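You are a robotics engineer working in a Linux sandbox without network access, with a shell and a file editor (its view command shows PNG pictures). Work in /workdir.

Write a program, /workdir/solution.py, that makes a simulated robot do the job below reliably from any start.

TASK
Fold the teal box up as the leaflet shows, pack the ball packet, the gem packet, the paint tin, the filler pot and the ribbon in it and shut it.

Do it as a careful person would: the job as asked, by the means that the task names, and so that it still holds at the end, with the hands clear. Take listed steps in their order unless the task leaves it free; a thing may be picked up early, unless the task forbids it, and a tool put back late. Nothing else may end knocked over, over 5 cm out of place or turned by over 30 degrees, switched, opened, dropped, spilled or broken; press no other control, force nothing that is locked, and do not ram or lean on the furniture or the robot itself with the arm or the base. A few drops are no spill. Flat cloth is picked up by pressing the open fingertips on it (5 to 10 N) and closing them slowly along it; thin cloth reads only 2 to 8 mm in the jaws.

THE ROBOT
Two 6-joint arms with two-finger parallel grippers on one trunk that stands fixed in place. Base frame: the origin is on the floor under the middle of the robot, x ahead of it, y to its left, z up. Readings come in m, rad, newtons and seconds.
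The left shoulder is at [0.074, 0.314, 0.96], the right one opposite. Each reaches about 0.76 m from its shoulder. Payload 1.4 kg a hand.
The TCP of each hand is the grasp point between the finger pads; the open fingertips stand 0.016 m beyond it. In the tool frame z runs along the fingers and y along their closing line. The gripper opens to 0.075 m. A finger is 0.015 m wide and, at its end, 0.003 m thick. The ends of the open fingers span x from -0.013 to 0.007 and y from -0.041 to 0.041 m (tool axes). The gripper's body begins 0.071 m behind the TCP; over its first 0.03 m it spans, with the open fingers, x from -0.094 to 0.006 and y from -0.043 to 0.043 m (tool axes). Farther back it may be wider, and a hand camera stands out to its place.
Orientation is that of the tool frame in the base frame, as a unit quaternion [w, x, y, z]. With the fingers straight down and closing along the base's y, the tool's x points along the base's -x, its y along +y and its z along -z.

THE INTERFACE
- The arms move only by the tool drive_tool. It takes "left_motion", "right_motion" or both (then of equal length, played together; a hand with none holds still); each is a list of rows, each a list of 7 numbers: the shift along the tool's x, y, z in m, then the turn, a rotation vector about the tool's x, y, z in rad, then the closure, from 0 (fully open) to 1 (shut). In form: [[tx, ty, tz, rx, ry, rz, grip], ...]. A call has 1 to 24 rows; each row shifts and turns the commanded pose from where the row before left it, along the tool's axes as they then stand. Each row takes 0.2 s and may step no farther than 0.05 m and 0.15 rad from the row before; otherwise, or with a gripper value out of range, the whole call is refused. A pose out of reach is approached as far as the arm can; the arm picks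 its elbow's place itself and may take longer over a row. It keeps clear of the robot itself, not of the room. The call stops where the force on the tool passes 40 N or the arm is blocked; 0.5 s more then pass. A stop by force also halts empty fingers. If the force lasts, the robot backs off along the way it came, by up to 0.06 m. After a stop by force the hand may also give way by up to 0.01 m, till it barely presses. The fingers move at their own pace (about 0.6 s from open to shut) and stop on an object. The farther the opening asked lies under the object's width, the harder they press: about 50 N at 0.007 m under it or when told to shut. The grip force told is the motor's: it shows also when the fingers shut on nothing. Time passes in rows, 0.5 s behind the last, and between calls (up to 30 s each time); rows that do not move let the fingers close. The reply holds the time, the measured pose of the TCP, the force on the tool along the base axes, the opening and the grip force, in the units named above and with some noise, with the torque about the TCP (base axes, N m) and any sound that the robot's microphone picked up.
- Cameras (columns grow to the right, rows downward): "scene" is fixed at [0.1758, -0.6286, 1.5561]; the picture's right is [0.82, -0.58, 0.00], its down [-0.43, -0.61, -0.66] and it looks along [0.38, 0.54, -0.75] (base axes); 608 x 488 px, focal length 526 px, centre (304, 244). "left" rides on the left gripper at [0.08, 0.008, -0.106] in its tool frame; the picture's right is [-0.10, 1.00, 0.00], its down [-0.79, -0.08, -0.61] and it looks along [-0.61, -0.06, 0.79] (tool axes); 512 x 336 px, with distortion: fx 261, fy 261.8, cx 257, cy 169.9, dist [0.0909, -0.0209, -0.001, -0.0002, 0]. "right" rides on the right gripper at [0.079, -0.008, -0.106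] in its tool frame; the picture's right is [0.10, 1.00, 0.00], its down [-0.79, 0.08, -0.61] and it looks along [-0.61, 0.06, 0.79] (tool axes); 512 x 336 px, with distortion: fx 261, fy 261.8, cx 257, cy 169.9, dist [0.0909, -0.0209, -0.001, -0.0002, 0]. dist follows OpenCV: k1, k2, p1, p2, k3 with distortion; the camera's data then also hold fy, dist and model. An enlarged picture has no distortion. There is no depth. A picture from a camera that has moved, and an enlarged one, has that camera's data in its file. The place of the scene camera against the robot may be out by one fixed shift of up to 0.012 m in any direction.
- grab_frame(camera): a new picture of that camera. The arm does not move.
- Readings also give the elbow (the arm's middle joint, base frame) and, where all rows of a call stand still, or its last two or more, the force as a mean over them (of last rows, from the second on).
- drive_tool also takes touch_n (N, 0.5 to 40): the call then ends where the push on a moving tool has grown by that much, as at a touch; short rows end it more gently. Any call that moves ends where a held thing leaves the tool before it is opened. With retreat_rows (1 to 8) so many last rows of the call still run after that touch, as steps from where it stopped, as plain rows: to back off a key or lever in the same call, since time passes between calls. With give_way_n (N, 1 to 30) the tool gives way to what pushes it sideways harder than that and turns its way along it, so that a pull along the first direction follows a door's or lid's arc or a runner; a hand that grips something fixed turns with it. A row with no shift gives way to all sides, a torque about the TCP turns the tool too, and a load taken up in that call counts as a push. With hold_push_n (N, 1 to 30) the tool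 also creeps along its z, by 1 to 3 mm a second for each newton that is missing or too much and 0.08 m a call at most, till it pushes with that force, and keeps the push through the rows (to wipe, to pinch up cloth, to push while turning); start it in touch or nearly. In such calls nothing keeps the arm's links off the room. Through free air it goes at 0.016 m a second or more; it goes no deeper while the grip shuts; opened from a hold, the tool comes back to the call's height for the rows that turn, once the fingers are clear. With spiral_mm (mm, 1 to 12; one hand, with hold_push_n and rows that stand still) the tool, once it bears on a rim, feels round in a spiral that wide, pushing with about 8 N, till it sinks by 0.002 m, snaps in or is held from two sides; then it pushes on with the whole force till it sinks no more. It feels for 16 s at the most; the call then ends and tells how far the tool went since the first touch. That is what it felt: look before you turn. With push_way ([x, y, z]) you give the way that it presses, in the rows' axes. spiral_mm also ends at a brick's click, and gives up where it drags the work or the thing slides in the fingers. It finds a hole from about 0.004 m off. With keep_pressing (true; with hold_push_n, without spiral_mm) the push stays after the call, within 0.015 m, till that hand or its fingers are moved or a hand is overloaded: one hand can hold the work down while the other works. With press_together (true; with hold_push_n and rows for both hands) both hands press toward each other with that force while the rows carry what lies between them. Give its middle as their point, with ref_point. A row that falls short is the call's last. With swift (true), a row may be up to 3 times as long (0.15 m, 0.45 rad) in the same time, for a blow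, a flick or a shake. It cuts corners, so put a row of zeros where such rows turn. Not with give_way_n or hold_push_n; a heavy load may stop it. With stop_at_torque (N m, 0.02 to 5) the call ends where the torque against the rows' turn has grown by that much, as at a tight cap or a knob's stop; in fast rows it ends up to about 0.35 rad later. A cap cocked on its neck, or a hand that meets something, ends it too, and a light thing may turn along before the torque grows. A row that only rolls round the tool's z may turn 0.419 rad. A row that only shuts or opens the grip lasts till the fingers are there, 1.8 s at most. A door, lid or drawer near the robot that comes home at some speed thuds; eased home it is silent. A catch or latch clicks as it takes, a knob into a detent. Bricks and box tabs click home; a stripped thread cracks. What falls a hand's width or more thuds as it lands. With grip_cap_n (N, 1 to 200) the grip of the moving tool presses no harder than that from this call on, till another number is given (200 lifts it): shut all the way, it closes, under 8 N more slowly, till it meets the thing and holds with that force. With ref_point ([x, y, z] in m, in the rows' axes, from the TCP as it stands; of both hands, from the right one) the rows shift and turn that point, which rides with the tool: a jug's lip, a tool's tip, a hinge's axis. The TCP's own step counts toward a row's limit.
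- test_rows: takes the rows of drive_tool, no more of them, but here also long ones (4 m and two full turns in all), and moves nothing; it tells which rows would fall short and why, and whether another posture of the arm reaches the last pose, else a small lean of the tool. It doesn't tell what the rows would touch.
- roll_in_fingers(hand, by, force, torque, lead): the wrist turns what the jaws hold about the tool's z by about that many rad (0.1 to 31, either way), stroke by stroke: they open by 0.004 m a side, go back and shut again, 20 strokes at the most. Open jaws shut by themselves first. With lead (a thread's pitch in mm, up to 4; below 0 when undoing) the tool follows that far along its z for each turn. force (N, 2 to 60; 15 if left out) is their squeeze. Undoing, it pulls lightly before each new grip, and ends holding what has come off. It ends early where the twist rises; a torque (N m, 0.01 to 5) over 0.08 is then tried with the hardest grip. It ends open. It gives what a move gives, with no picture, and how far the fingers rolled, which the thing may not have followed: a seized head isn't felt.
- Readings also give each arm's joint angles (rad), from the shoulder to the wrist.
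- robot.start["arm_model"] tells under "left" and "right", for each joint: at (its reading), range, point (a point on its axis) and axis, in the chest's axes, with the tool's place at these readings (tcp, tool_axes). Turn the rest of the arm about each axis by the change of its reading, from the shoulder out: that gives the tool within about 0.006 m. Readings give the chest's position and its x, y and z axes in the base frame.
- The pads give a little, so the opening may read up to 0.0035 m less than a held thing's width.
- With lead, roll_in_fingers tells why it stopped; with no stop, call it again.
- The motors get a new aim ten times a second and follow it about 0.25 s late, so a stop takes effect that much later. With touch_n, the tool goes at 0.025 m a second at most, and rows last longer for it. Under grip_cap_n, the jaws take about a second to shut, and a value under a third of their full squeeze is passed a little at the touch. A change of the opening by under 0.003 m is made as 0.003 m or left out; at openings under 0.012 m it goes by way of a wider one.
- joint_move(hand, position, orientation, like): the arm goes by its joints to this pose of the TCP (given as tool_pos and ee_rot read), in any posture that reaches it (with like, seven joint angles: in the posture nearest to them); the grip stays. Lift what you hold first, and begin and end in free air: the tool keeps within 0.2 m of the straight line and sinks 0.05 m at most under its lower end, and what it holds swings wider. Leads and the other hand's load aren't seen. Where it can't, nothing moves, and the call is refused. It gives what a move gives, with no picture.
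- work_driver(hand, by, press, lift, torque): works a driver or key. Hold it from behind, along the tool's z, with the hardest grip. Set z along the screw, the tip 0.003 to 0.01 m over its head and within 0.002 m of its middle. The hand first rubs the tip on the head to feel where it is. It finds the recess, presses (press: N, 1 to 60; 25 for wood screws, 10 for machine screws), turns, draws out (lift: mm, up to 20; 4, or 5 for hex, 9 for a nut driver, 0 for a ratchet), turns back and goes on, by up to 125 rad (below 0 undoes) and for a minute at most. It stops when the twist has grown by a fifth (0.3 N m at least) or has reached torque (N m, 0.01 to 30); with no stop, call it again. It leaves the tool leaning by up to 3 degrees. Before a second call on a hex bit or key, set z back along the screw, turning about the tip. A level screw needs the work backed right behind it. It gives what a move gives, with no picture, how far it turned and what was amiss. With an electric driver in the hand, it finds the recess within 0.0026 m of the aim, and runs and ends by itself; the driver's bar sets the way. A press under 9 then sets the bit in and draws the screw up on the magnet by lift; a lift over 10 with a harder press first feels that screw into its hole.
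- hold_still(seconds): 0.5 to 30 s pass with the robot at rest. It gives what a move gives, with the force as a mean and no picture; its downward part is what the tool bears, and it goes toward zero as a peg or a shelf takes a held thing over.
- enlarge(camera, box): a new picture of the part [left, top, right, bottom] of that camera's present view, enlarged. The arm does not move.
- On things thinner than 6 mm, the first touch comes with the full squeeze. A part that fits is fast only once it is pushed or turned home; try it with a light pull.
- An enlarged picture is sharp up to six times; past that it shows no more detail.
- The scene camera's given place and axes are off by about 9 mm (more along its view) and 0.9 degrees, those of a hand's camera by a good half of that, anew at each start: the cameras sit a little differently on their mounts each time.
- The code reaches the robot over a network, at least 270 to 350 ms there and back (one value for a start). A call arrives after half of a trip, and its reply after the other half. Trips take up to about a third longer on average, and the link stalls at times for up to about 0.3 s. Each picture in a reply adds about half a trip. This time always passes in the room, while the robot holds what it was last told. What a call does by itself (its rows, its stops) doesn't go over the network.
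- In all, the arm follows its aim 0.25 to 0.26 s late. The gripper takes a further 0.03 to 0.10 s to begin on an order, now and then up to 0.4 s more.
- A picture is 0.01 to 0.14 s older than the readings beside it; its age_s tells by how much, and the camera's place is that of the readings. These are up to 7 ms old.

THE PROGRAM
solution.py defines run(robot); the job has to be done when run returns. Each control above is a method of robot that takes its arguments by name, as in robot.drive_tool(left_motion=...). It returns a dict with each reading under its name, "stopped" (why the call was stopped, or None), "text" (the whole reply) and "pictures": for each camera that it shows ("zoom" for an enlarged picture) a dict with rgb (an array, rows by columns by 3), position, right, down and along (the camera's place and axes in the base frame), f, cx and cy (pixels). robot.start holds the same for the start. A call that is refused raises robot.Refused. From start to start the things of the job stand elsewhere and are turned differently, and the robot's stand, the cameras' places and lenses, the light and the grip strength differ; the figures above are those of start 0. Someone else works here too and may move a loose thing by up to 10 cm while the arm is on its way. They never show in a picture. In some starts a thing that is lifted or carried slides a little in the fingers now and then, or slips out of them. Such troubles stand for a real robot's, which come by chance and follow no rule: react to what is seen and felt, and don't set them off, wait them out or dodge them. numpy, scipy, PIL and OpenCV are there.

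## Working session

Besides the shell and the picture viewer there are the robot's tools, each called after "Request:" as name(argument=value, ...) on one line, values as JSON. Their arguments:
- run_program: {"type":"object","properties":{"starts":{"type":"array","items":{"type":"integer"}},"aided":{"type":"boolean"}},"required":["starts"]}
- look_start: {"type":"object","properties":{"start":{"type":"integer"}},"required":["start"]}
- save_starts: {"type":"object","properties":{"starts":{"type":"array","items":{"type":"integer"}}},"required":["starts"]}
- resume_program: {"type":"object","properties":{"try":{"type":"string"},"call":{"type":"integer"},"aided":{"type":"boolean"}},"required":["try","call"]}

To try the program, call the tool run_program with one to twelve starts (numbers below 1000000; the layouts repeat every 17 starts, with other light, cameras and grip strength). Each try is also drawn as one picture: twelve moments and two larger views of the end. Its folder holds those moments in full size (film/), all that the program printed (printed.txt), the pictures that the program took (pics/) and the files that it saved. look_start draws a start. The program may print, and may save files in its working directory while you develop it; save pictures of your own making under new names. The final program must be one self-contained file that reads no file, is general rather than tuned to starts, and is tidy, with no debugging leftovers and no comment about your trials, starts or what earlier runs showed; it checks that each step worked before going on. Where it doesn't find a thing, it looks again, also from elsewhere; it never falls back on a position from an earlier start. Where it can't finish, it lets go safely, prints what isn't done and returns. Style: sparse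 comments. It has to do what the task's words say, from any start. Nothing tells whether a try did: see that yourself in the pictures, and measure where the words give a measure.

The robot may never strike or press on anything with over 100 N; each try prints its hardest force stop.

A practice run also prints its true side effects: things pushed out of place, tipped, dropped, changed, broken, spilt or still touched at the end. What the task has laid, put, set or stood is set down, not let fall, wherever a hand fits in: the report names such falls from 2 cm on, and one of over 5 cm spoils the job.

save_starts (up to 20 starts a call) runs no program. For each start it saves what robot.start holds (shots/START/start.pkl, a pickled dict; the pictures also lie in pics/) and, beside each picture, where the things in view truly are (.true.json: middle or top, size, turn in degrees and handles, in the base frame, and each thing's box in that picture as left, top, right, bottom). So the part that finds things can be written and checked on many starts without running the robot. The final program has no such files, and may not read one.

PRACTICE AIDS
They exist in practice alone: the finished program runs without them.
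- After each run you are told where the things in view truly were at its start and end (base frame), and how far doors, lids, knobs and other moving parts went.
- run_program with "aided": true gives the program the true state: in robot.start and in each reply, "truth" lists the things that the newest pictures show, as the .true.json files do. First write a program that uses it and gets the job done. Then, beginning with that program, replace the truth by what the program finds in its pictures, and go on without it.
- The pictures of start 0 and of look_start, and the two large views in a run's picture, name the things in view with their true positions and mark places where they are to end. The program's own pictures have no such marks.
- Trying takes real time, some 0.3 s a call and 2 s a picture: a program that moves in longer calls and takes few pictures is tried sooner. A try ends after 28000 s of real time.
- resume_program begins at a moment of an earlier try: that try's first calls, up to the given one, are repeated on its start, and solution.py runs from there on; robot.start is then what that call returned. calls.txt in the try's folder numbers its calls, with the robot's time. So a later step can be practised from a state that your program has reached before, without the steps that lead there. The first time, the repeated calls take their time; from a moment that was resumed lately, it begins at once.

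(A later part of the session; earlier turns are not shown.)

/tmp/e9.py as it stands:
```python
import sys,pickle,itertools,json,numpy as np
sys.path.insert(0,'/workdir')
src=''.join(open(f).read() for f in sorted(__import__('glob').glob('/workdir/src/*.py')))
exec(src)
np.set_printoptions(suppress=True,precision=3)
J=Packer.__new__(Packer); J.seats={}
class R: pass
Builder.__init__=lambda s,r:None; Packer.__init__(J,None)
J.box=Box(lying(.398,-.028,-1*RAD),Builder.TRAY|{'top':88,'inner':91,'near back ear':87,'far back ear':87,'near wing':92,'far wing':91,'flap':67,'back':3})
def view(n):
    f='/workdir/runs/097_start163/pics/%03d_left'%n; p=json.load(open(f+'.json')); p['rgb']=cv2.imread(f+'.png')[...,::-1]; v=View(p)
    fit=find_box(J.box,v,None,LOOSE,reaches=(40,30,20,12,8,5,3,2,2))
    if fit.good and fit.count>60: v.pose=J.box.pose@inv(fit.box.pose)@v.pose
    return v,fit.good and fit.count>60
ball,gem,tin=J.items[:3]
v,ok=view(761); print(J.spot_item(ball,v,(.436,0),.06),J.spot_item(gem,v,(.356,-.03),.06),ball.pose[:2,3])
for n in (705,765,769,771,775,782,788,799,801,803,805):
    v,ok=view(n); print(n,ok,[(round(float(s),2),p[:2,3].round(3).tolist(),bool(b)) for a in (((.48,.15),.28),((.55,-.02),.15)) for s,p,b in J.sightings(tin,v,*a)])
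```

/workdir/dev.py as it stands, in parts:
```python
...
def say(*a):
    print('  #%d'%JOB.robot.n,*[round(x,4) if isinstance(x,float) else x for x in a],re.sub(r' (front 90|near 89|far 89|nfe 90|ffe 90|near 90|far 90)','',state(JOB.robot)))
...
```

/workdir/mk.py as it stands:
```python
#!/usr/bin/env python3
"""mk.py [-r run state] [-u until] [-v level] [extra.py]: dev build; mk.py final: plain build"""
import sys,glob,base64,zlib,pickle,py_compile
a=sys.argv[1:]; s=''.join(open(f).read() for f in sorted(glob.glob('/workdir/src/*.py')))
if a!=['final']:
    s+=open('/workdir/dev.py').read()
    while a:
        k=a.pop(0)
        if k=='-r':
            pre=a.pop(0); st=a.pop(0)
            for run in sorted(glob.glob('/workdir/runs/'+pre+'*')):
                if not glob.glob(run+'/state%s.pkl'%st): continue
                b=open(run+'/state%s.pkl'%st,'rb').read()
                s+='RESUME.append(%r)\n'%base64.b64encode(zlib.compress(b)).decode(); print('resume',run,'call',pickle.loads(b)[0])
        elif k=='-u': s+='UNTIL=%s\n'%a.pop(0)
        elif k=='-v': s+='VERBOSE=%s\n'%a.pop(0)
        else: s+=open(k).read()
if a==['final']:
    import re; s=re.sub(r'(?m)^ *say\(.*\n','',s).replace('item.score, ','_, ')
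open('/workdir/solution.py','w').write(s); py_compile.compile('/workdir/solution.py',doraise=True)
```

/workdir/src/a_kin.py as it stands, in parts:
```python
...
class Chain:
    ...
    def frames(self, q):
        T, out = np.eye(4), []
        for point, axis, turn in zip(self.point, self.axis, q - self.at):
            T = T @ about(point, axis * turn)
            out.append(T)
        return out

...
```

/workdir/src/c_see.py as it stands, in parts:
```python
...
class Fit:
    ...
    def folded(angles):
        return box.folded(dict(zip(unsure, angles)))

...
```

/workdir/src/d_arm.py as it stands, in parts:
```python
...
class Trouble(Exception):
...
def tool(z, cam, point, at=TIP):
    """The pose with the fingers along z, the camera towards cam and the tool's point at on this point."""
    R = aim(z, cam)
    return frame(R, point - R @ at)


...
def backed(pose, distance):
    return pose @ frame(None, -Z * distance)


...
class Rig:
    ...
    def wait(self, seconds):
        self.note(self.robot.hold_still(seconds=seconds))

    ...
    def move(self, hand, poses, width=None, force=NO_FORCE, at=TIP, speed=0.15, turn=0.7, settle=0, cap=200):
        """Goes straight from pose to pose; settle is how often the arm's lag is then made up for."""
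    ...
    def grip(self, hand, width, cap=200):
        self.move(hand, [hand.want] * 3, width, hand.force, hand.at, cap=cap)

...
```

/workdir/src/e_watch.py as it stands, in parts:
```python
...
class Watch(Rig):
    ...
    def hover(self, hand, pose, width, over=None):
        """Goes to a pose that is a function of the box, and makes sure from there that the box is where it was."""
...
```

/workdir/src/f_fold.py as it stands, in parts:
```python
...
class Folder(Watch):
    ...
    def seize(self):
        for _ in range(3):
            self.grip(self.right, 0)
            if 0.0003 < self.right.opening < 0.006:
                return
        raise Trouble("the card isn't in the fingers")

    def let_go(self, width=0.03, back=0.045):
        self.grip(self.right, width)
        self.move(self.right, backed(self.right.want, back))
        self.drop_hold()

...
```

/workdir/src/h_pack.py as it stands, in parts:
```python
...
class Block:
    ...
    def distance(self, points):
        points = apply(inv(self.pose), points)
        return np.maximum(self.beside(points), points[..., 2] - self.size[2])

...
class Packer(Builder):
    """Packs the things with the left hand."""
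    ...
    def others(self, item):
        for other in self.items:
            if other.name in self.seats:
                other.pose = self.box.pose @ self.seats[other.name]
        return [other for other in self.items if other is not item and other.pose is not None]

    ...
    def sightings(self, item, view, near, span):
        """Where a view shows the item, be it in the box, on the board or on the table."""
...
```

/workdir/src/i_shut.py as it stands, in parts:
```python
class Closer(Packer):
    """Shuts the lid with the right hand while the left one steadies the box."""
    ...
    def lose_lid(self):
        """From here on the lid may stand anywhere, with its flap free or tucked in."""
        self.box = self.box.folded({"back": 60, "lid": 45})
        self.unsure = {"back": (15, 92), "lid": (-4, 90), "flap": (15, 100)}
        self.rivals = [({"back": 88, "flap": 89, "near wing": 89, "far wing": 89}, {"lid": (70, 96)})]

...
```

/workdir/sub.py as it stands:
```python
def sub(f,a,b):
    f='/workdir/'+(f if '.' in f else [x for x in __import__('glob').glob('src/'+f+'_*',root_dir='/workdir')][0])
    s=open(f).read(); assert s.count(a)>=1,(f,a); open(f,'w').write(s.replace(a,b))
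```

```bash
cd /workdir && python3 - <<'E'
from sub import sub
sub('h','''                # the leaflet, or a half-hidden thing of the same colour, may pass for a white item
                taken = any(other.distance(pose[:3, 3]) < 0.005 for other in self.others(item) if other.colour == item.colour)
                doubtful = taken or item.colour == "white" and span > 0.05 and not boxed
                if best is item and score > (0.86 if doubtful else 0.64 if boxed else 0.7):
                    found.append((score, pose, boxed))
''','''                least = 0.64 if boxed else 0.86 if span > 0.05 and item.colour == "white" else 0.7
                # a packed thing of the same colour may pass for the item when it is half hidden
                taken = any(other.distance(pose[:3, 3]) < 0.003 for other in self.others(item)
                            if other.name in self.seats and other.colour == item.colour)
                if best is item and score > least and not taken:
                    found.append((score, pose, boxed))
''')
sub('h','''        x, y, _ = self.box.spot
        stations =''','''        for item in wanted:
            item.pose = None
            self.seats.pop(item.name, None)
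        x, y, _ = self.box.spot
        stations =''')
sub('h','''                found = self.sightings(item, view, (0.48, 0.15), 0.28)
                if item.pose is not None:
                    found += self.sightings(item, view, item.pose[:2, 3], 0.28 if turn else 0.15)
''','''                found = self.sightings(item, view, (0.48, 0.15), 0.28) + self.sightings(item, view, (x, y), 0.28 if turn else 0.13)
''')
E
sed -n '/def sightings/,/def inward/p' src/h_pack.py; cat > sab2.py <<'E'

_prop=Closer.prop; SPOILT=[]
def prop(self):
    _prop(self)
    if SPOILT: return
    SPOILT.append(1); print('SPOIL bend')
    def pose(a): return self.box.folded(dict(zip(self.LID,a))).frames["flap"]@tool([np.sin(.35),np.cos(.35),0],-X,np.array([0.025,-0.325,0]))
    now=lambda:[self.box.fold[n] for n in self.LID]
    self.hover(self.right,lambda:backed(pose(now()),.06),.04); self.move(self.right,pose(now()),settle=1); a=now()
    self.grip(self.right,.015); self.seize(); g=(5,BEND[int(abs(self.robot.start['right_tool_pos'][0])*1e4)%2],62)
    self.move(self.right,[pose(x) for x in np.linspace(a,g,8)],speed=.1); self.wait(4)
    e=(12,g[1]*.5,62); self.move(self.right,[pose(x) for x in np.linspace(g,e,5)],speed=.1); self.let_go(.04,.06); say('bent',g)
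    self.lose_lid(); raise Trouble('spoilt on purpose')
BEND=(52,66)
Closer.prop=prop
_init=Packer.__init__
def init(self,robot):
    _init(self,robot)
    for it in self.items: it.squeeze=45 if it.squeeze>9 else 9
Packer.__init__=init
E
./mk.py sab2.py; python3 /tmp/e9.py
```

```text
    def sightings(self, item, view, near, span):
        """Where a view shows the item, be it in the box, on the board or on the table."""
        found = []
        for score, pose in item.matches(view, self.box, frame(None, [*near[:2], BOARD]), span):
            if score > 0.45 and item.shade(view, pose) == item.colour:
                boxed = self.margin(pose[None, :3, 3]) > -0.005
                height = self.box.pose[2, 3] + CARD / 2 if boxed else TABLE if item.on_wood(view, pose) else BOARD
                alike = [(*other.matches(view, self.box, frame(None, [*pose[:2, 3], height]), 0.014)[0], other)
                         for other in self.items if other.colour == item.colour]
                score, pose, best = max(alike, key=lambda match: match[0])
                least = 0.64 if boxed else 0.86 if span > 0.05 and item.colour == "white" else 0.7
                # a packed thing of the same colour may pass for the item when it is half hidden
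                taken = any(other.distance(pose[:3, 3]) < 0.003 for other in self.others(item)
                            if other.name in self.seats and other.colour == item.colour)
                if best is item and score > least and not taken:
                    found.append((score, pose, boxed))
        return found

    def adopt(self, item, sightings):
        item.score, item.pose, boxed = max(sightings, key=lambda sighting: sighting[0])
        self.seats.pop(item.name, None)
        if boxed:
            self.seats[item.name] = inv(self.box.pose) @ item.pose

    def spot_item(self, item, view, near, span):
        found = self.sightings(item, view, near, span)
        if found:
            self.adopt(item, found)
        return bool(found)

    def overview(self, wanted):
        """Looks over the table and into the box until two views agree on each of these items."""
        hand, seen = self.left, {item: [] for item in wanted}
        for item in wanted:
            item.pose = None
            self.seats.pop(item.name, None)
        x, y, _ = self.box.spot
        stations = [(0.36, 0.22), (0.38, 0.10), (0.38, 0.34), (0.46, 0.2), (0.29, 0.2), (x - 0.03, y + 0.03), (x - 0.05, y - 0.03)]
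        for station, turn in [(station, turn) for turn in (0, -0.9) for station in stations]:
            point = np.array([*station, TABLE + 0.17])
            poses = [self.reaching(point, self.inward(point) + turn, tilt) for tilt in (-10, 0, 10, 20, 30)]
            self.go(hand, hand.easiest(poses, lambda pose: [pose]), 0)
            view = self.view(hand)
            for item, earlier in list(seen.items()):
                found = self.sightings(item, view, (0.48, 0.15), 0.28) + self.sightings(item, view, (x, y), 0.28 if turn else 0.13)
                agreed = [new for new in found if any(gap(new[1], old[1])[0] < 0.025 for old in earlier)]
                earlier += found
                say('over', item.name, [(round(float(f[0]), 2), (f[1][:2, 3] * 1e3).round().tolist()) for f in found], len(agreed))
                if agreed:
                    self.adopt(item, agreed)
                    del seen[item]
            if not seen:
                return
        for item, found in seen.items():
            if not found:
                raise Trouble(f"the {item.name} isn't to be seen")
            self.adopt(item, found)

    def inward(self, point):
True True [ 0.438 -0.002]
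705 True [(0.93, [0.434, 0.225], False), (0.89, [0.578, -0.112], False), (0.89, [0.578, -0.112], False)]
765 True [(0.89, [0.578, -0.112], False), (0.89, [0.578, -0.112], False)]
769 True [(0.89, [0.578, -0.113], False), (0.89, [0.578, -0.112], False)]
771 True [(0.93, [0.608, 0.205], False), (0.87, [0.711, 0.037], False), (0.87, [0.711, 0.037], False)]
775 True [(0.89, [0.578, -0.112], False), (0.89, [0.578, -0.112], False)]
782 True [(0.93, [0.608, 0.205], False)]
788 True [(0.93, [0.608, 0.205], False)]
799 True []
801 True [(0.93, [0.608, 0.205], False)]
803 False [(0.99, [0.616, 0.193], False)]
805 False [(0.98, [0.621, 0.191], False)]
```

Request:
run_program(starts=[163,168,173,154,139,167], aided=true)

```text
start 163: the program ran to its end; ended at 2041 s after 963 calls; force stops 1, the hardest at 40 N; side effects: none; picture: runs/098_start163/film.png
truly, at the start (base frame, m): teal box middle [0.379, -0.173, 0.741], turned -162.0 degrees; ball packet middle [0.435, 0.218, 0.758], turned 98.0 degrees; teal box inside top [0.379, -0.175, 0.743], turned -162.0 degrees; gem packet middle [0.508, 0.269, 0.757], turned 98.0 degrees; paint tin middle [0.602, 0.202, 0.758], turned 98.0 degrees; filler pot middle [0.59, 0.281, 0.758], turned 98.0 degrees; ribbon middle [0.52, 0.19, 0.757], turned 98.0 degrees; teal box right front ear middle [0.241, -0.1, 0.741], turned to -0.0 degrees (shut 90.0, open 0.0); supplies board middle [0.502, 0.228, 0.758], turned 98.0 degrees; teal box front wall middle [0.343, -0.066, 0.741], turned to -0.0 degrees (shut 90.0, open 0.0); teal box wall top middle [0.334, -0.037, 0.741], turned to -0.0 degrees (shut 90.0, open 0.0); teal box inner wall middle [0.324, -0.009, 0.741], turned to -0.0 degrees (shut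 90.0, open 0.0); teal box right side middle [0.276, -0.207, 0.741], turned to -0.0 degrees (shut 90.0, open 0.0); teal box left front ear middle [0.446, -0.032, 0.741], turned to -0.0 degrees (shut 90.0, open 0.0); teal box left side middle [0.481, -0.139, 0.741], turned to -0.0 degrees (shut 90.0, open 0.0); teal box right back ear middle [0.311, -0.314, 0.741], turned to 0.0 degrees (shut 90.0, open 0.0)
truly, at the end (base frame, m): teal box middle [0.396, -0.046, 0.741], turned -177.0 degrees; ball packet middle [0.434, -0.019, 0.753], turned -177.0 degrees; teal box inside top [0.396, -0.048, 0.743], turned -177.0 degrees; gem packet middle [0.357, -0.054, 0.752], turned -177.0 degrees; paint tin middle [0.365, -0.008, 0.753], turned 26.0 degrees; filler pot middle [0.373, -0.1, 0.753], turned 12.0 degrees; ribbon middle [0.428, -0.07, 0.752], turned 42.0 degrees; supplies board middle [0.502, 0.228, 0.758], turned 98.0 degrees; teal box right back ear middle [0.348, -0.132, 0.768], turned to 89.5 degrees (shut 90.0, open 0.0); teal box back wall middle [0.4, -0.134, 0.768], turned to 87.7 degrees (shut 90.0, open 0.0); teal box left back ear middle [0.452, -0.127, 0.768], turned to 89.5 degrees (shut 90.0, open 0.0)
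truly, parts that move: teal box right front ear turns from 90 (shut) to 0 (open) degrees: -0 at the start, -1.5 to 130.1 on the way, 89.6 at the end; teal box front wall turns from 90 (shut) to 0 (open) degrees: -0 at the start, -4.2 to 90.5 on the way, 89.5 at the end; teal box wall top turns from 90 (shut) to 0 (open) degrees: -0 at the start, -0.1 to 98.1 on the way, 89.1 at the end; teal box inner wall turns from 90 (shut) to 0 (open) degrees: -0 at the start, -0 to 108.6 on the way, 90.2 at the end; teal box right side turns from 90 (shut) to 0 (open) degrees: -0 at the start, -0 to 127 on the way, 89.6 at the end; teal box left front ear turns from 90 (shut) to 0 (open) degrees: -0 at the start, -6.4 to 131.3 on the way, 89.6 at the end; teal box left side turns from 90 (shut) to 0 (open) degrees: -0 at the start, -0 to 139 on the way, 89.2 at the end; teal box right back ear turns from 90 (shut) to 0 (open) degrees: 0 at the start, -0.8 to 148.5 on the way, 89.5 at the end

start 168: the program ran to its end; ended at 1975 s after 955 calls; force stops 1, the hardest at 40 N; side effects: none; picture: runs/098_start168/film.png
truly, at the start (base frame, m): teal box middle [0.363, -0.133, 0.741], turned -164.0 degrees; ball packet middle [0.441, 0.253, 0.758], turned 125.0 degrees; teal box inside top [0.364, -0.134, 0.743], turned -164.0 degrees; gem packet middle [0.483, 0.331, 0.757], turned 125.0 degrees; paint tin middle [0.597, 0.313, 0.758], turned 125.0 degrees; filler pot middle [0.551, 0.379, 0.758], turned 125.0 degrees; ribbon middle [0.529, 0.266, 0.757], turned 125.0 degrees; teal box right front ear middle [0.228, -0.054, 0.741], turned to -0.0 degrees (shut 90.0, open 0.0); teal box front wall middle [0.332, -0.024, 0.741], turned to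 -0.0 degrees (shut 90.0, open 0.0); teal box wall top middle [0.324, 0.005, 0.741], turned to -0.0 degrees (shut 90.0, open 0.0); teal box inner wall middle [0.316, 0.033, 0.741], turned to -0.0 degrees (shut 90.0, open 0.0); teal box right side middle [0.259, -0.163, 0.741], turned to -0.0 degrees (shut 90.0, open 0.0); teal box left front ear middle [0.436, 0.005, 0.741], turned to -0.0 degrees (shut 90.0, open 0.0); teal box left side middle [0.467, -0.103, 0.741], turned to -0.0 degrees (shut 90.0, open 0.0); supplies board middle [0.496, 0.292, 0.758], turned 125.0 degrees; teal box right back ear middle [0.291, -0.271, 0.741], turned to 0.0 degrees (shut 90.0, open 0.0)
truly, at the end (base frame, m): teal box middle [0.407, -0.044, 0.741], turned -178.0 degrees; ball packet middle [0.448, -0.016, 0.753], turned -178.0 degrees; teal box inside top [0.407, -0.046, 0.743], turned -178.0 degrees; gem packet middle [0.372, -0.05, 0.752], turned 180.0 degrees; paint tin middle [0.377, -0.006, 0.753], turned 37.0 degrees; filler pot middle [0.388, -0.097, 0.753], turned 22.0 degrees; ribbon middle [0.433, -0.07, 0.752], turned 7.0 degrees; supplies board middle [0.496, 0.292, 0.758], turned 125.0 degrees; teal box right back ear middle [0.357, -0.129, 0.768], turned to 89.5 degrees (shut 90.0, open 0.0); teal box back wall middle [0.41, -0.132, 0.768], turned to 87.7 degrees (shut 90.0, open 0.0); teal box left back ear middle [0.462, -0.126, 0.768], turned to 89.5 degrees (shut 90.0, open 0.0)
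truly, parts that move: teal box right front ear turns from 90 (shut) to 0 (open) degrees: -0 at the start, -1.4 to 130 on the way, 89.6 at the end; teal box front wall turns from 90 (shut) to 0 (open) degrees: -0 at the start, -3.8 to 90.5 on the way, 89.5 at the end; teal box wall top turns from 90 (shut) to 0 (open) degrees: -0 at the start, -0.1 to 96.5 on the way, 87.1 at the end; teal box inner wall turns from 90 (shut) to 0 (open) degrees: -0 at the start, -0 to 106.3 on the way, 92.1 at the end; teal box right side turns from 90 (shut) to 0 (open) degrees: -0 at the start, -0 to 130.2 on the way, 89.6 at the end; teal box left front ear turns from 90 (shut) to 0 (open) degrees: -0 at the start, -2.1 to 131.1 on the way, 89.6 at the end; teal box left side turns from 90 (shut) to 0 (open) degrees: -0 at the start, -0 to 135 on the way, 89.1 at the end; teal box right back ear turns from 90 (shut) to 0 (open) degrees: 0 at the start, 0 to 148.2 on the way, 89.5 at the end

start 173: the program ran to its end; ended at 1904 s after 891 calls; force stops 0; side effects: none; picture: runs/098_start173/film.png
truly, at the start (base frame, m): teal box middle [0.424, -0.391, 0.741], turned 161.0 degrees; ball packet middle [0.439, 0.04, 0.758], turned 152.0 degrees; teal box inside top [0.424, -0.393, 0.743], turned 161.0 degrees; gem packet middle [0.441, 0.13, 0.757], turned 152.0 degrees; paint tin middle [0.551, 0.165, 0.758], turned 152.0 degrees; filler pot middle [0.48, 0.203, 0.758], turned 152.0 degrees; ribbon middle [0.512, 0.092, 0.757], turned 152.0 degrees; teal box right front ear middle [0.359, -0.25, 0.741], turned to -0.0 degrees (shut 90.0, open 0.0); teal box right side middle [0.322, -0.356, 0.741], turned to -0.0 degrees (shut 90.0, open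 0.0); teal box front wall middle [0.461, -0.284, 0.741], turned to -0.0 degrees (shut 90.0, open 0.0); teal box wall top middle [0.471, -0.256, 0.741], turned to -0.0 degrees (shut 90.0, open 0.0); teal box inner wall middle [0.48, -0.228, 0.741], turned to -0.0 degrees (shut 90.0, open 0.0); teal box right back ear middle [0.285, -0.462, 0.741], turned to 0.0 degrees (shut 90.0, open 0.0); teal box left front ear middle [0.563, -0.32, 0.741], turned to -0.0 degrees (shut 90.0, open 0.0); teal box back wall middle [0.387, -0.498, 0.741], turned to -0.0 degrees (shut 90.0, open 0.0); teal box left side middle [0.526, -0.426, 0.741], turned to -0.0 degrees (shut 90.0, open 0.0)
truly, at the end (base frame, m): teal box middle [0.368, -0.202, 0.741], turned -176.0 degrees; ball packet middle [0.402, -0.171, 0.753], turned -177.0 degrees; teal box inside top [0.368, -0.203, 0.743], turned -176.0 degrees; gem packet middle [0.324, -0.209, 0.752], turned -176.0 degrees; paint tin middle [0.336, -0.156, 0.753], turned 80.0 degrees; filler pot middle [0.35, -0.252, 0.753], turned 81.0 degrees; ribbon middle [0.397, -0.219, 0.752], turned 80.0 degrees; teal box right back ear middle [0.323, -0.289, 0.768], turned to 89.5 degrees (shut 90.0, open 0.0); teal box back wall middle [0.375, -0.289, 0.768], turned to 87.7 degrees (shut 90.0, open 0.0); teal box left back ear middle [0.426, -0.281, 0.768], turned to 89.5 degrees (shut 90.0, open 0.0); teal box right lid wing middle [0.292, -0.212, 0.77], turned to 90.5 degrees (shut 90.0, open 0.0); teal box lid middle [0.369, -0.209, 0.791], turned to 94.5 degrees (shut 90.0, open 0.0); teal box right side middle [0.287, -0.208, 0.768], turned to 91.0 degrees (shut 90.0, open 0.0); teal box left lid wing middle [0.446, -0.2, 0.77], turned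 to 89.2 degrees (shut 90.0, open 0.0); teal box left side middle [0.45, -0.196, 0.768], turned to 89.7 degrees (shut 90.0, open 0.0); teal box wall top middle [0.362, -0.118, 0.795], turned to 87.2 degrees (shut 90.0, open 0.0)
truly, parts that move: teal box right front ear turns from 90 (shut) to 0 (open) degrees: -0 at the start, -1.8 to 129.9 on the way, 89.6 at the end; teal box right side turns from 90 (shut) to 0 (open) degrees: -0 at the start, -0 to 129 on the way, 91 at the end; teal box front wall turns from 90 (shut) to 0 (open) degrees: -0 at the start, -3.8 to 90.6 on the way, 89.5 at the end; teal box wall top turns from 90 (shut) to 0 (open) degrees: -0 at the start, -0.1 to 89.7 on the way, 87.2 at the end; teal box inner wall turns from 90 (shut) to 0 (open) degrees: -0 at the start, -0 to 108.1 on the way, 92 at the end; teal box right back ear turns from 90 (shut) to 0 (open) degrees: 0 at the start, 0 to 149.2 on the way, 89.5 at the end; teal box left front ear turns from 90 (shut) to 0 (open) degrees: -0 at the start, -6 to 131.5 on the way, 89.6 at the end; teal box back wall turns from 90 (shut) to 0 (open) degrees: -0 at the start, -0.3 to 87.7 on the way, 87.7 at the end

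start 154: the program ran to its end; ended at 1953 s after 907 calls; force stops 0; side effects: none; picture: runs/098_start154/film.png
truly, at the start (base frame, m): teal box middle [0.382, -0.198, 0.741], turned 170.0 degrees; ball packet middle [0.508, 0.204, 0.758], turned -39.0 degrees; teal box inside top [0.382, -0.2, 0.743], turned 170.0 degrees; gem packet middle [0.49, 0.117, 0.757], turned -39.0 degrees; paint tin middle [0.375, 0.102, 0.758], turned -39.0 degrees; filler pot middle [0.438, 0.052, 0.758], turned -39.0 degrees; ribbon middle [0.427, 0.167, 0.757], turned -39.0 degrees; teal box right side middle [0.276, -0.18, 0.741], turned to -0.0 degrees (shut 90.0, open 0.0); teal box front wall middle [0.401, -0.087, 0.741], turned to -0.0 degrees (shut 90.0, open 0.0); teal box right front ear middle [0.294, -0.069, 0.741], turned to -0.0 degrees (shut 90.0, open 0.0); teal box wall top middle [0.406, -0.057, 0.741], turned to -0.0 degrees (shut 90.0, open 0.0); teal box back wall middle [0.363, -0.31, 0.741], turned to -0.0 degrees (shut 90.0, open 0.0); teal box left side middle [0.489, -0.216, 0.741], turned to -0.0 degrees (shut 90.0, open 0.0); teal box inner wall middle [0.411, -0.028, 0.741], turned to -0.0 degrees (shut 90.0, open 0.0); teal box right back ear middle [0.257, -0.291, 0.741], turned to 0.0 degrees (shut 90.0, open 0.0); supplies board middle [0.466, 0.151, 0.758], turned -39.0 degrees
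truly, at the end (base frame, m): teal box middle [0.37, -0.163, 0.741], turned -179.0 degrees; ball packet middle [0.407, -0.134, 0.753], turned 1.0 degrees; teal box inside top [0.37, -0.165, 0.743], turned -179.0 degrees; gem packet middle [0.333, -0.169, 0.752], turned -29.0 degrees; paint tin middle [0.342, -0.123, 0.753], turned -98.0 degrees; filler pot middle [0.353, -0.22, 0.753], turned -98.0 degrees; ribbon middle [0.4, -0.195, 0.752], turned -23.0 degrees; teal box right back ear middle [0.319, -0.248, 0.768], turned to 89.5 degrees (shut 90.0, open 0.0); teal box back wall middle [0.371, -0.251, 0.768], turned to 87.7 degrees (shut 90.0, open 0.0); teal box left back ear middle [0.424, -0.246, 0.768], turned to 89.5 degrees (shut 90.0, open 0.0); teal box right lid wing middle [0.294, -0.169, 0.771], turned to 92.2 degrees (shut 90.0, open 0.0); teal box lid middle [0.37, -0.171, 0.792], turned to 94.2 degrees (shut 90.0, open 0.0); teal box right side middle [0.288, -0.165, 0.768], turned to 89.6 degrees (shut 90.0, open 0.0); teal box left lid wing middle [0.447, -0.166, 0.771], turned to 90.8 degrees (shut 90.0, open 0.0); teal box left side middle [0.452, -0.162, 0.768], turned to 89.6 degrees (shut 90.0, open 0.0); supplies board middle [0.466, 0.151, 0.758], turned -39.0 degrees
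truly, parts that move: teal box right side turns from 90 (shut) to 0 (open) degrees: -0 at the start, -0 to 127.3 on the way, 89.6 at the end; teal box front wall turns from 90 (shut) to 0 (open) degrees: -0 at the start, -3.6 to 90.7 on the way, 89.5 at the end; teal box right front ear turns from 90 (shut) to 0 (open) degrees: -0 at the start, -1.4 to 130.6 on the way, 89.6 at the end; teal box wall top turns from 90 (shut) to 0 (open) degrees: -0 at the start, -0.1 to 89 on the way, 87.3 at the end; teal box back wall turns from 90 (shut) to 0 (open) degrees: -0 at the start, -0.4 to 87.7 on the way, 87.7 at the end; teal box left side turns from 90 (shut) to 0 (open) degrees: -0 at the start, -0 to 146.7 on the way, 89.6 at the end; teal box inner wall turns from 90 (shut) to 0 (open) degrees: -0 at the start, -0 to 109.5 on the way, 91.9 at the end; teal box right back ear turns from 90 (shut) to 0 (open) degrees: 0 at the start, 0 to 148 on the way, 89.5 at the end

start 139: the program ran to its end; ended at 1907 s after 903 calls; force stops 0; side effects: none; picture: runs/098_start139/film.png
truly, at the start (base frame, m): teal box middle [0.424, -0.391, 0.741], turned 161.0 degrees; ball packet middle [0.439, 0.04, 0.758], turned 152.0 degrees; teal box inside top [0.424, -0.393, 0.743], turned 161.0 degrees; gem packet middle [0.441, 0.13, 0.757], turned 152.0 degrees; paint tin middle [0.551, 0.165, 0.758], turned 152.0 degrees; filler pot middle [0.48, 0.203, 0.758], turned 152.0 degrees; ribbon middle [0.512, 0.092, 0.757], turned 152.0 degrees; teal box right front ear middle [0.359, -0.25, 0.741], turned to -0.0 degrees (shut 90.0, open 0.0); teal box right side middle [0.322, -0.356, 0.741], turned to -0.0 degrees (shut 90.0, open 0.0);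 teal box wall top middle [0.471, -0.256, 0.741], turned to -0.0 degrees (shut 90.0, open 0.0); teal box front wall middle [0.461, -0.284, 0.741], turned to -0.0 degrees (shut 90.0, open 0.0); teal box inner wall middle [0.48, -0.228, 0.741], turned to -0.0 degrees (shut 90.0, open 0.0); teal box right back ear middle [0.285, -0.462, 0.741], turned to 0.0 degrees (shut 90.0, open 0.0); teal box left front ear middle [0.563, -0.32, 0.741], turned to -0.0 degrees (shut 90.0, open 0.0); teal box back wall middle [0.387, -0.498, 0.741], turned to -0.0 degrees (shut 90.0, open 0.0); teal box left side middle [0.526, -0.426, 0.741], turned to -0.0 degrees (shut 90.0, open 0.0)
truly, at the end (base frame, m): teal box middle [0.365, -0.199, 0.741], turned -176.0 degrees; ball packet middle [0.398, -0.167, 0.753], turned -177.0 degrees; teal box inside top [0.366, -0.201, 0.743], turned -176.0 degrees; gem packet middle [0.332, -0.203, 0.752], turned -162.0 degrees; paint tin middle [0.334, -0.156, 0.753], turned 81.0 degrees; filler pot middle [0.346, -0.25, 0.753], turned 81.0 degrees; ribbon middle [0.393, -0.229, 0.752], turned -174.0 degrees; teal box right back ear middle [0.319, -0.286, 0.768], turned to 89.5 degrees (shut 90.0, open 0.0); teal box back wall middle [0.371, -0.287, 0.768], turned to 87.7 degrees (shut 90.0, open 0.0); teal box left back ear middle [0.423, -0.279, 0.768], turned to 89.5 degrees (shut 90.0, open 0.0); teal box right lid wing middle [0.29, -0.209, 0.771], turned to 92.8 degrees (shut 90.0, open 0.0); teal box lid middle [0.366, -0.206, 0.791], turned to 94.3 degrees (shut 90.0, open 0.0); teal box right side middle [0.284, -0.205, 0.768], turned to 89.6 degrees (shut 90.0, open 0.0); teal box left lid wing middle [0.443, -0.199, 0.771], turned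 to 89.9 degrees (shut 90.0, open 0.0); teal box left side middle [0.447, -0.194, 0.768], turned to 89.6 degrees (shut 90.0, open 0.0); teal box wall top middle [0.36, -0.116, 0.794], turned to 91.2 degrees (shut 90.0, open 0.0)
truly, parts that move: teal box right front ear turns from 90 (shut) to 0 (open) degrees: -0 at the start, -0.9 to 130.2 on the way, 89.6 at the end; teal box right side turns from 90 (shut) to 0 (open) degrees: -0 at the start, -0 to 127.4 on the way, 89.6 at the end; teal box wall top turns from 90 (shut) to 0 (open) degrees: -0 at the start, -0.1 to 100.7 on the way, 91.2 at the end; teal box front wall turns from 90 (shut) to 0 (open) degrees: -0 at the start, -3.4 to 90.7 on the way, 89.5 at the end; teal box inner wall turns from 90 (shut) to 0 (open) degrees: -0 at the start, -0 to 100.5 on the way, 88 at the end; teal box right back ear turns from 90 (shut) to 0 (open) degrees: 0 at the start, 0 to 148.3 on the way, 89.5 at the end; teal box left front ear turns from 90 (shut) to 0 (open) degrees: -0 at the start, -21.8 to 131.3 on the way, 89.6 at the end; teal box back wall turns from 90 (shut) to 0 (open) degrees: -0 at the start, -0.2 to 87.7 on the way, 87.7 at the end

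start 167: the program ran to its end; ended at 2110 s after 1018 calls; force stops 0; side effects: none; picture: runs/098_start167/film.png
truly, at the start (base frame, m): teal box middle [0.4, -0.221, 0.741], turned 176.0 degrees; ball packet middle [0.499, 0.128, 0.758], turned -136.0 degrees; teal box inside top [0.4, -0.223, 0.743], turned 176.0 degrees; gem packet middle [0.415, 0.158, 0.757], turned -136.0 degrees; paint tin middle [0.415, 0.273, 0.758], turned -136.0 degrees; filler pot middle [0.358, 0.218, 0.758], turned -136.0 degrees; ribbon middle [0.473, 0.213, 0.757], turned -136.0 degrees; teal box right front ear middle [0.299, -0.102, 0.741], turned to -0.0 degrees (shut 90.0, open 0.0); supplies board middle [0.452, 0.177, 0.758], turned -136.0 degrees; teal box wall top middle [0.409, -0.078, 0.741], turned to -0.0 degrees (shut 90.0, open 0.0); teal box inner wall middle [0.411, -0.049, 0.741], turned to -0.0 degrees (shut 90.0, open 0.0); teal box front wall middle [0.407, -0.108, 0.741], turned to -0.0 degrees (shut 90.0, open 0.0); teal box right side middle [0.292, -0.214, 0.741], turned to -0.0 degrees (shut 90.0, open 0.0); teal box left front ear middle [0.515, -0.115, 0.741], turned to -0.0 degrees (shut 90.0, open 0.0); teal box right back ear middle [0.285, -0.327, 0.741], turned to 0.0 degrees (shut 90.0, open 0.0); teal box left side middle [0.508, -0.228, 0.741], turned to -0.0 degrees (shut 90.0, open 0.0)
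truly, at the end (base frame, m): teal box middle [0.386, -0.125, 0.741], turned -179.0 degrees; ball packet middle [0.42, -0.094, 0.753], turned -179.0 degrees; teal box inside top [0.386, -0.127, 0.743], turned -179.0 degrees; gem packet middle [0.34, -0.127, 0.752], turned -179.0 degrees; paint tin middle [0.351, -0.083, 0.753], turned 135.0 degrees; filler pot middle [0.363, -0.175, 0.753], turned 150.0 degrees; ribbon middle [0.412, -0.157, 0.752], turned -119.0 degrees; teal box right back ear middle [0.334, -0.209, 0.768], turned to 89.5 degrees (shut 90.0, open 0.0); teal box back wall middle [0.386, -0.213, 0.768], turned to 87.6 degrees (shut 90.0, open 0.0); teal box left back ear middle [0.439, -0.208, 0.768], turned to 89.5 degrees (shut 90.0, open 0.0); teal box lid middle [0.386, -0.132, 0.794], turned to 92.7 degrees (shut 90.0, open 0.0); teal box right lid wing middle [0.309, -0.13, 0.773], turned to 91.4 degrees (shut 90.0, open 0.0); teal box right side middle [0.304, -0.126, 0.768], turned to 89.3 degrees (shut 90.0, open 0.0); supplies board middle [0.452, 0.177, 0.758], turned -136.0 degrees; teal box left lid wing middle [0.463, -0.128, 0.773], turned to 88.9 degrees (shut 90.0, open 0.0)
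truly, parts that move: teal box right front ear turns from 90 (shut) to 0 (open) degrees: -0 at the start, -1.2 to 130.5 on the way, 89.6 at the end; teal box wall top turns from 90 (shut) to 0 (open) degrees: -0 at the start, -0.1 to 96.9 on the way, 89.7 at the end; teal box inner wall turns from 90 (shut) to 0 (open) degrees: -0 at the start, -0 to 102.6 on the way, 89.5 at the end; teal box front wall turns from 90 (shut) to 0 (open) degrees: -0 at the start, -3.9 to 90.5 on the way, 89.5 at the end; teal box right side turns from 90 (shut) to 0 (open) degrees: -0 at the start, -0 to 130.2 on the way, 89.3 at the end; teal box left front ear turns from 90 (shut) to 0 (open) degrees: -0 at the start, -11 to 130.8 on the way, 89.6 at the end; teal box right back ear turns from 90 (shut) to 0 (open) degrees: 0 at the start, 0 to 148.2 on the way, 89.5 at the end; teal box left side turns from 90 (shut) to 0 (open) degrees: -0 at the start, -0 to 141.5 on the way, 89.2 at the end
```

```bash
cd /workdir && ./mk.py final && wc solution.py && grep -n "say(\|truth\|open(\|pickle\|sab" solution.py | head; awk 'length>120 {print FILENAME": "FNR": "length}' solution.py; python3 -c "import ast;ast.parse(open('solution.py').read())"; ls runs | tail -8
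```

```text
  2191  12831 107945 solution.py
554:    """One arm: what it was told, where it is meant to be, and how its readings differ from the truth."""
solution.py: 181: 121
solution.py: 458: 123
solution.py: 485: 124
solution.py: 510: 124
solution.py: 558: 124
solution.py: 618: 125
solution.py: 620: 127
solution.py: 696: 121
solution.py: 725: 121
solution.py: 783: 121
solution.py: 857: 121
solution.py: 861: 121
solution.py: 862: 122
solution.py: 863: 125
solution.py: 923: 131
solution.py: 1107: 127
solution.py: 1281: 128
solution.py: 1310: 133
solution.py: 1344: 128
solution.py: 1356: 121
solution.py: 1371: 125
solution.py: 1418: 122
solution.py: 1427: 125
solution.py: 1429: 132
solution.py: 1503: 123
solution.py: 1591: 126
solution.py: 1650: 121
solution.py: 1708: 131
solution.py: 1715: 131
solution.py: 1764: 125
solution.py: 1785: 121
solution.py: 1926: 123
solution.py: 1948: 121
solution.py: 1951: 123
solution.py: 1960: 122
solution.py: 2018: 130
solution.py: 2039: 122
solution.py: 2068: 134
097_start173
097_start174
098_start139
098_start154
098_start163
098_start167
098_start168
098_start173
```

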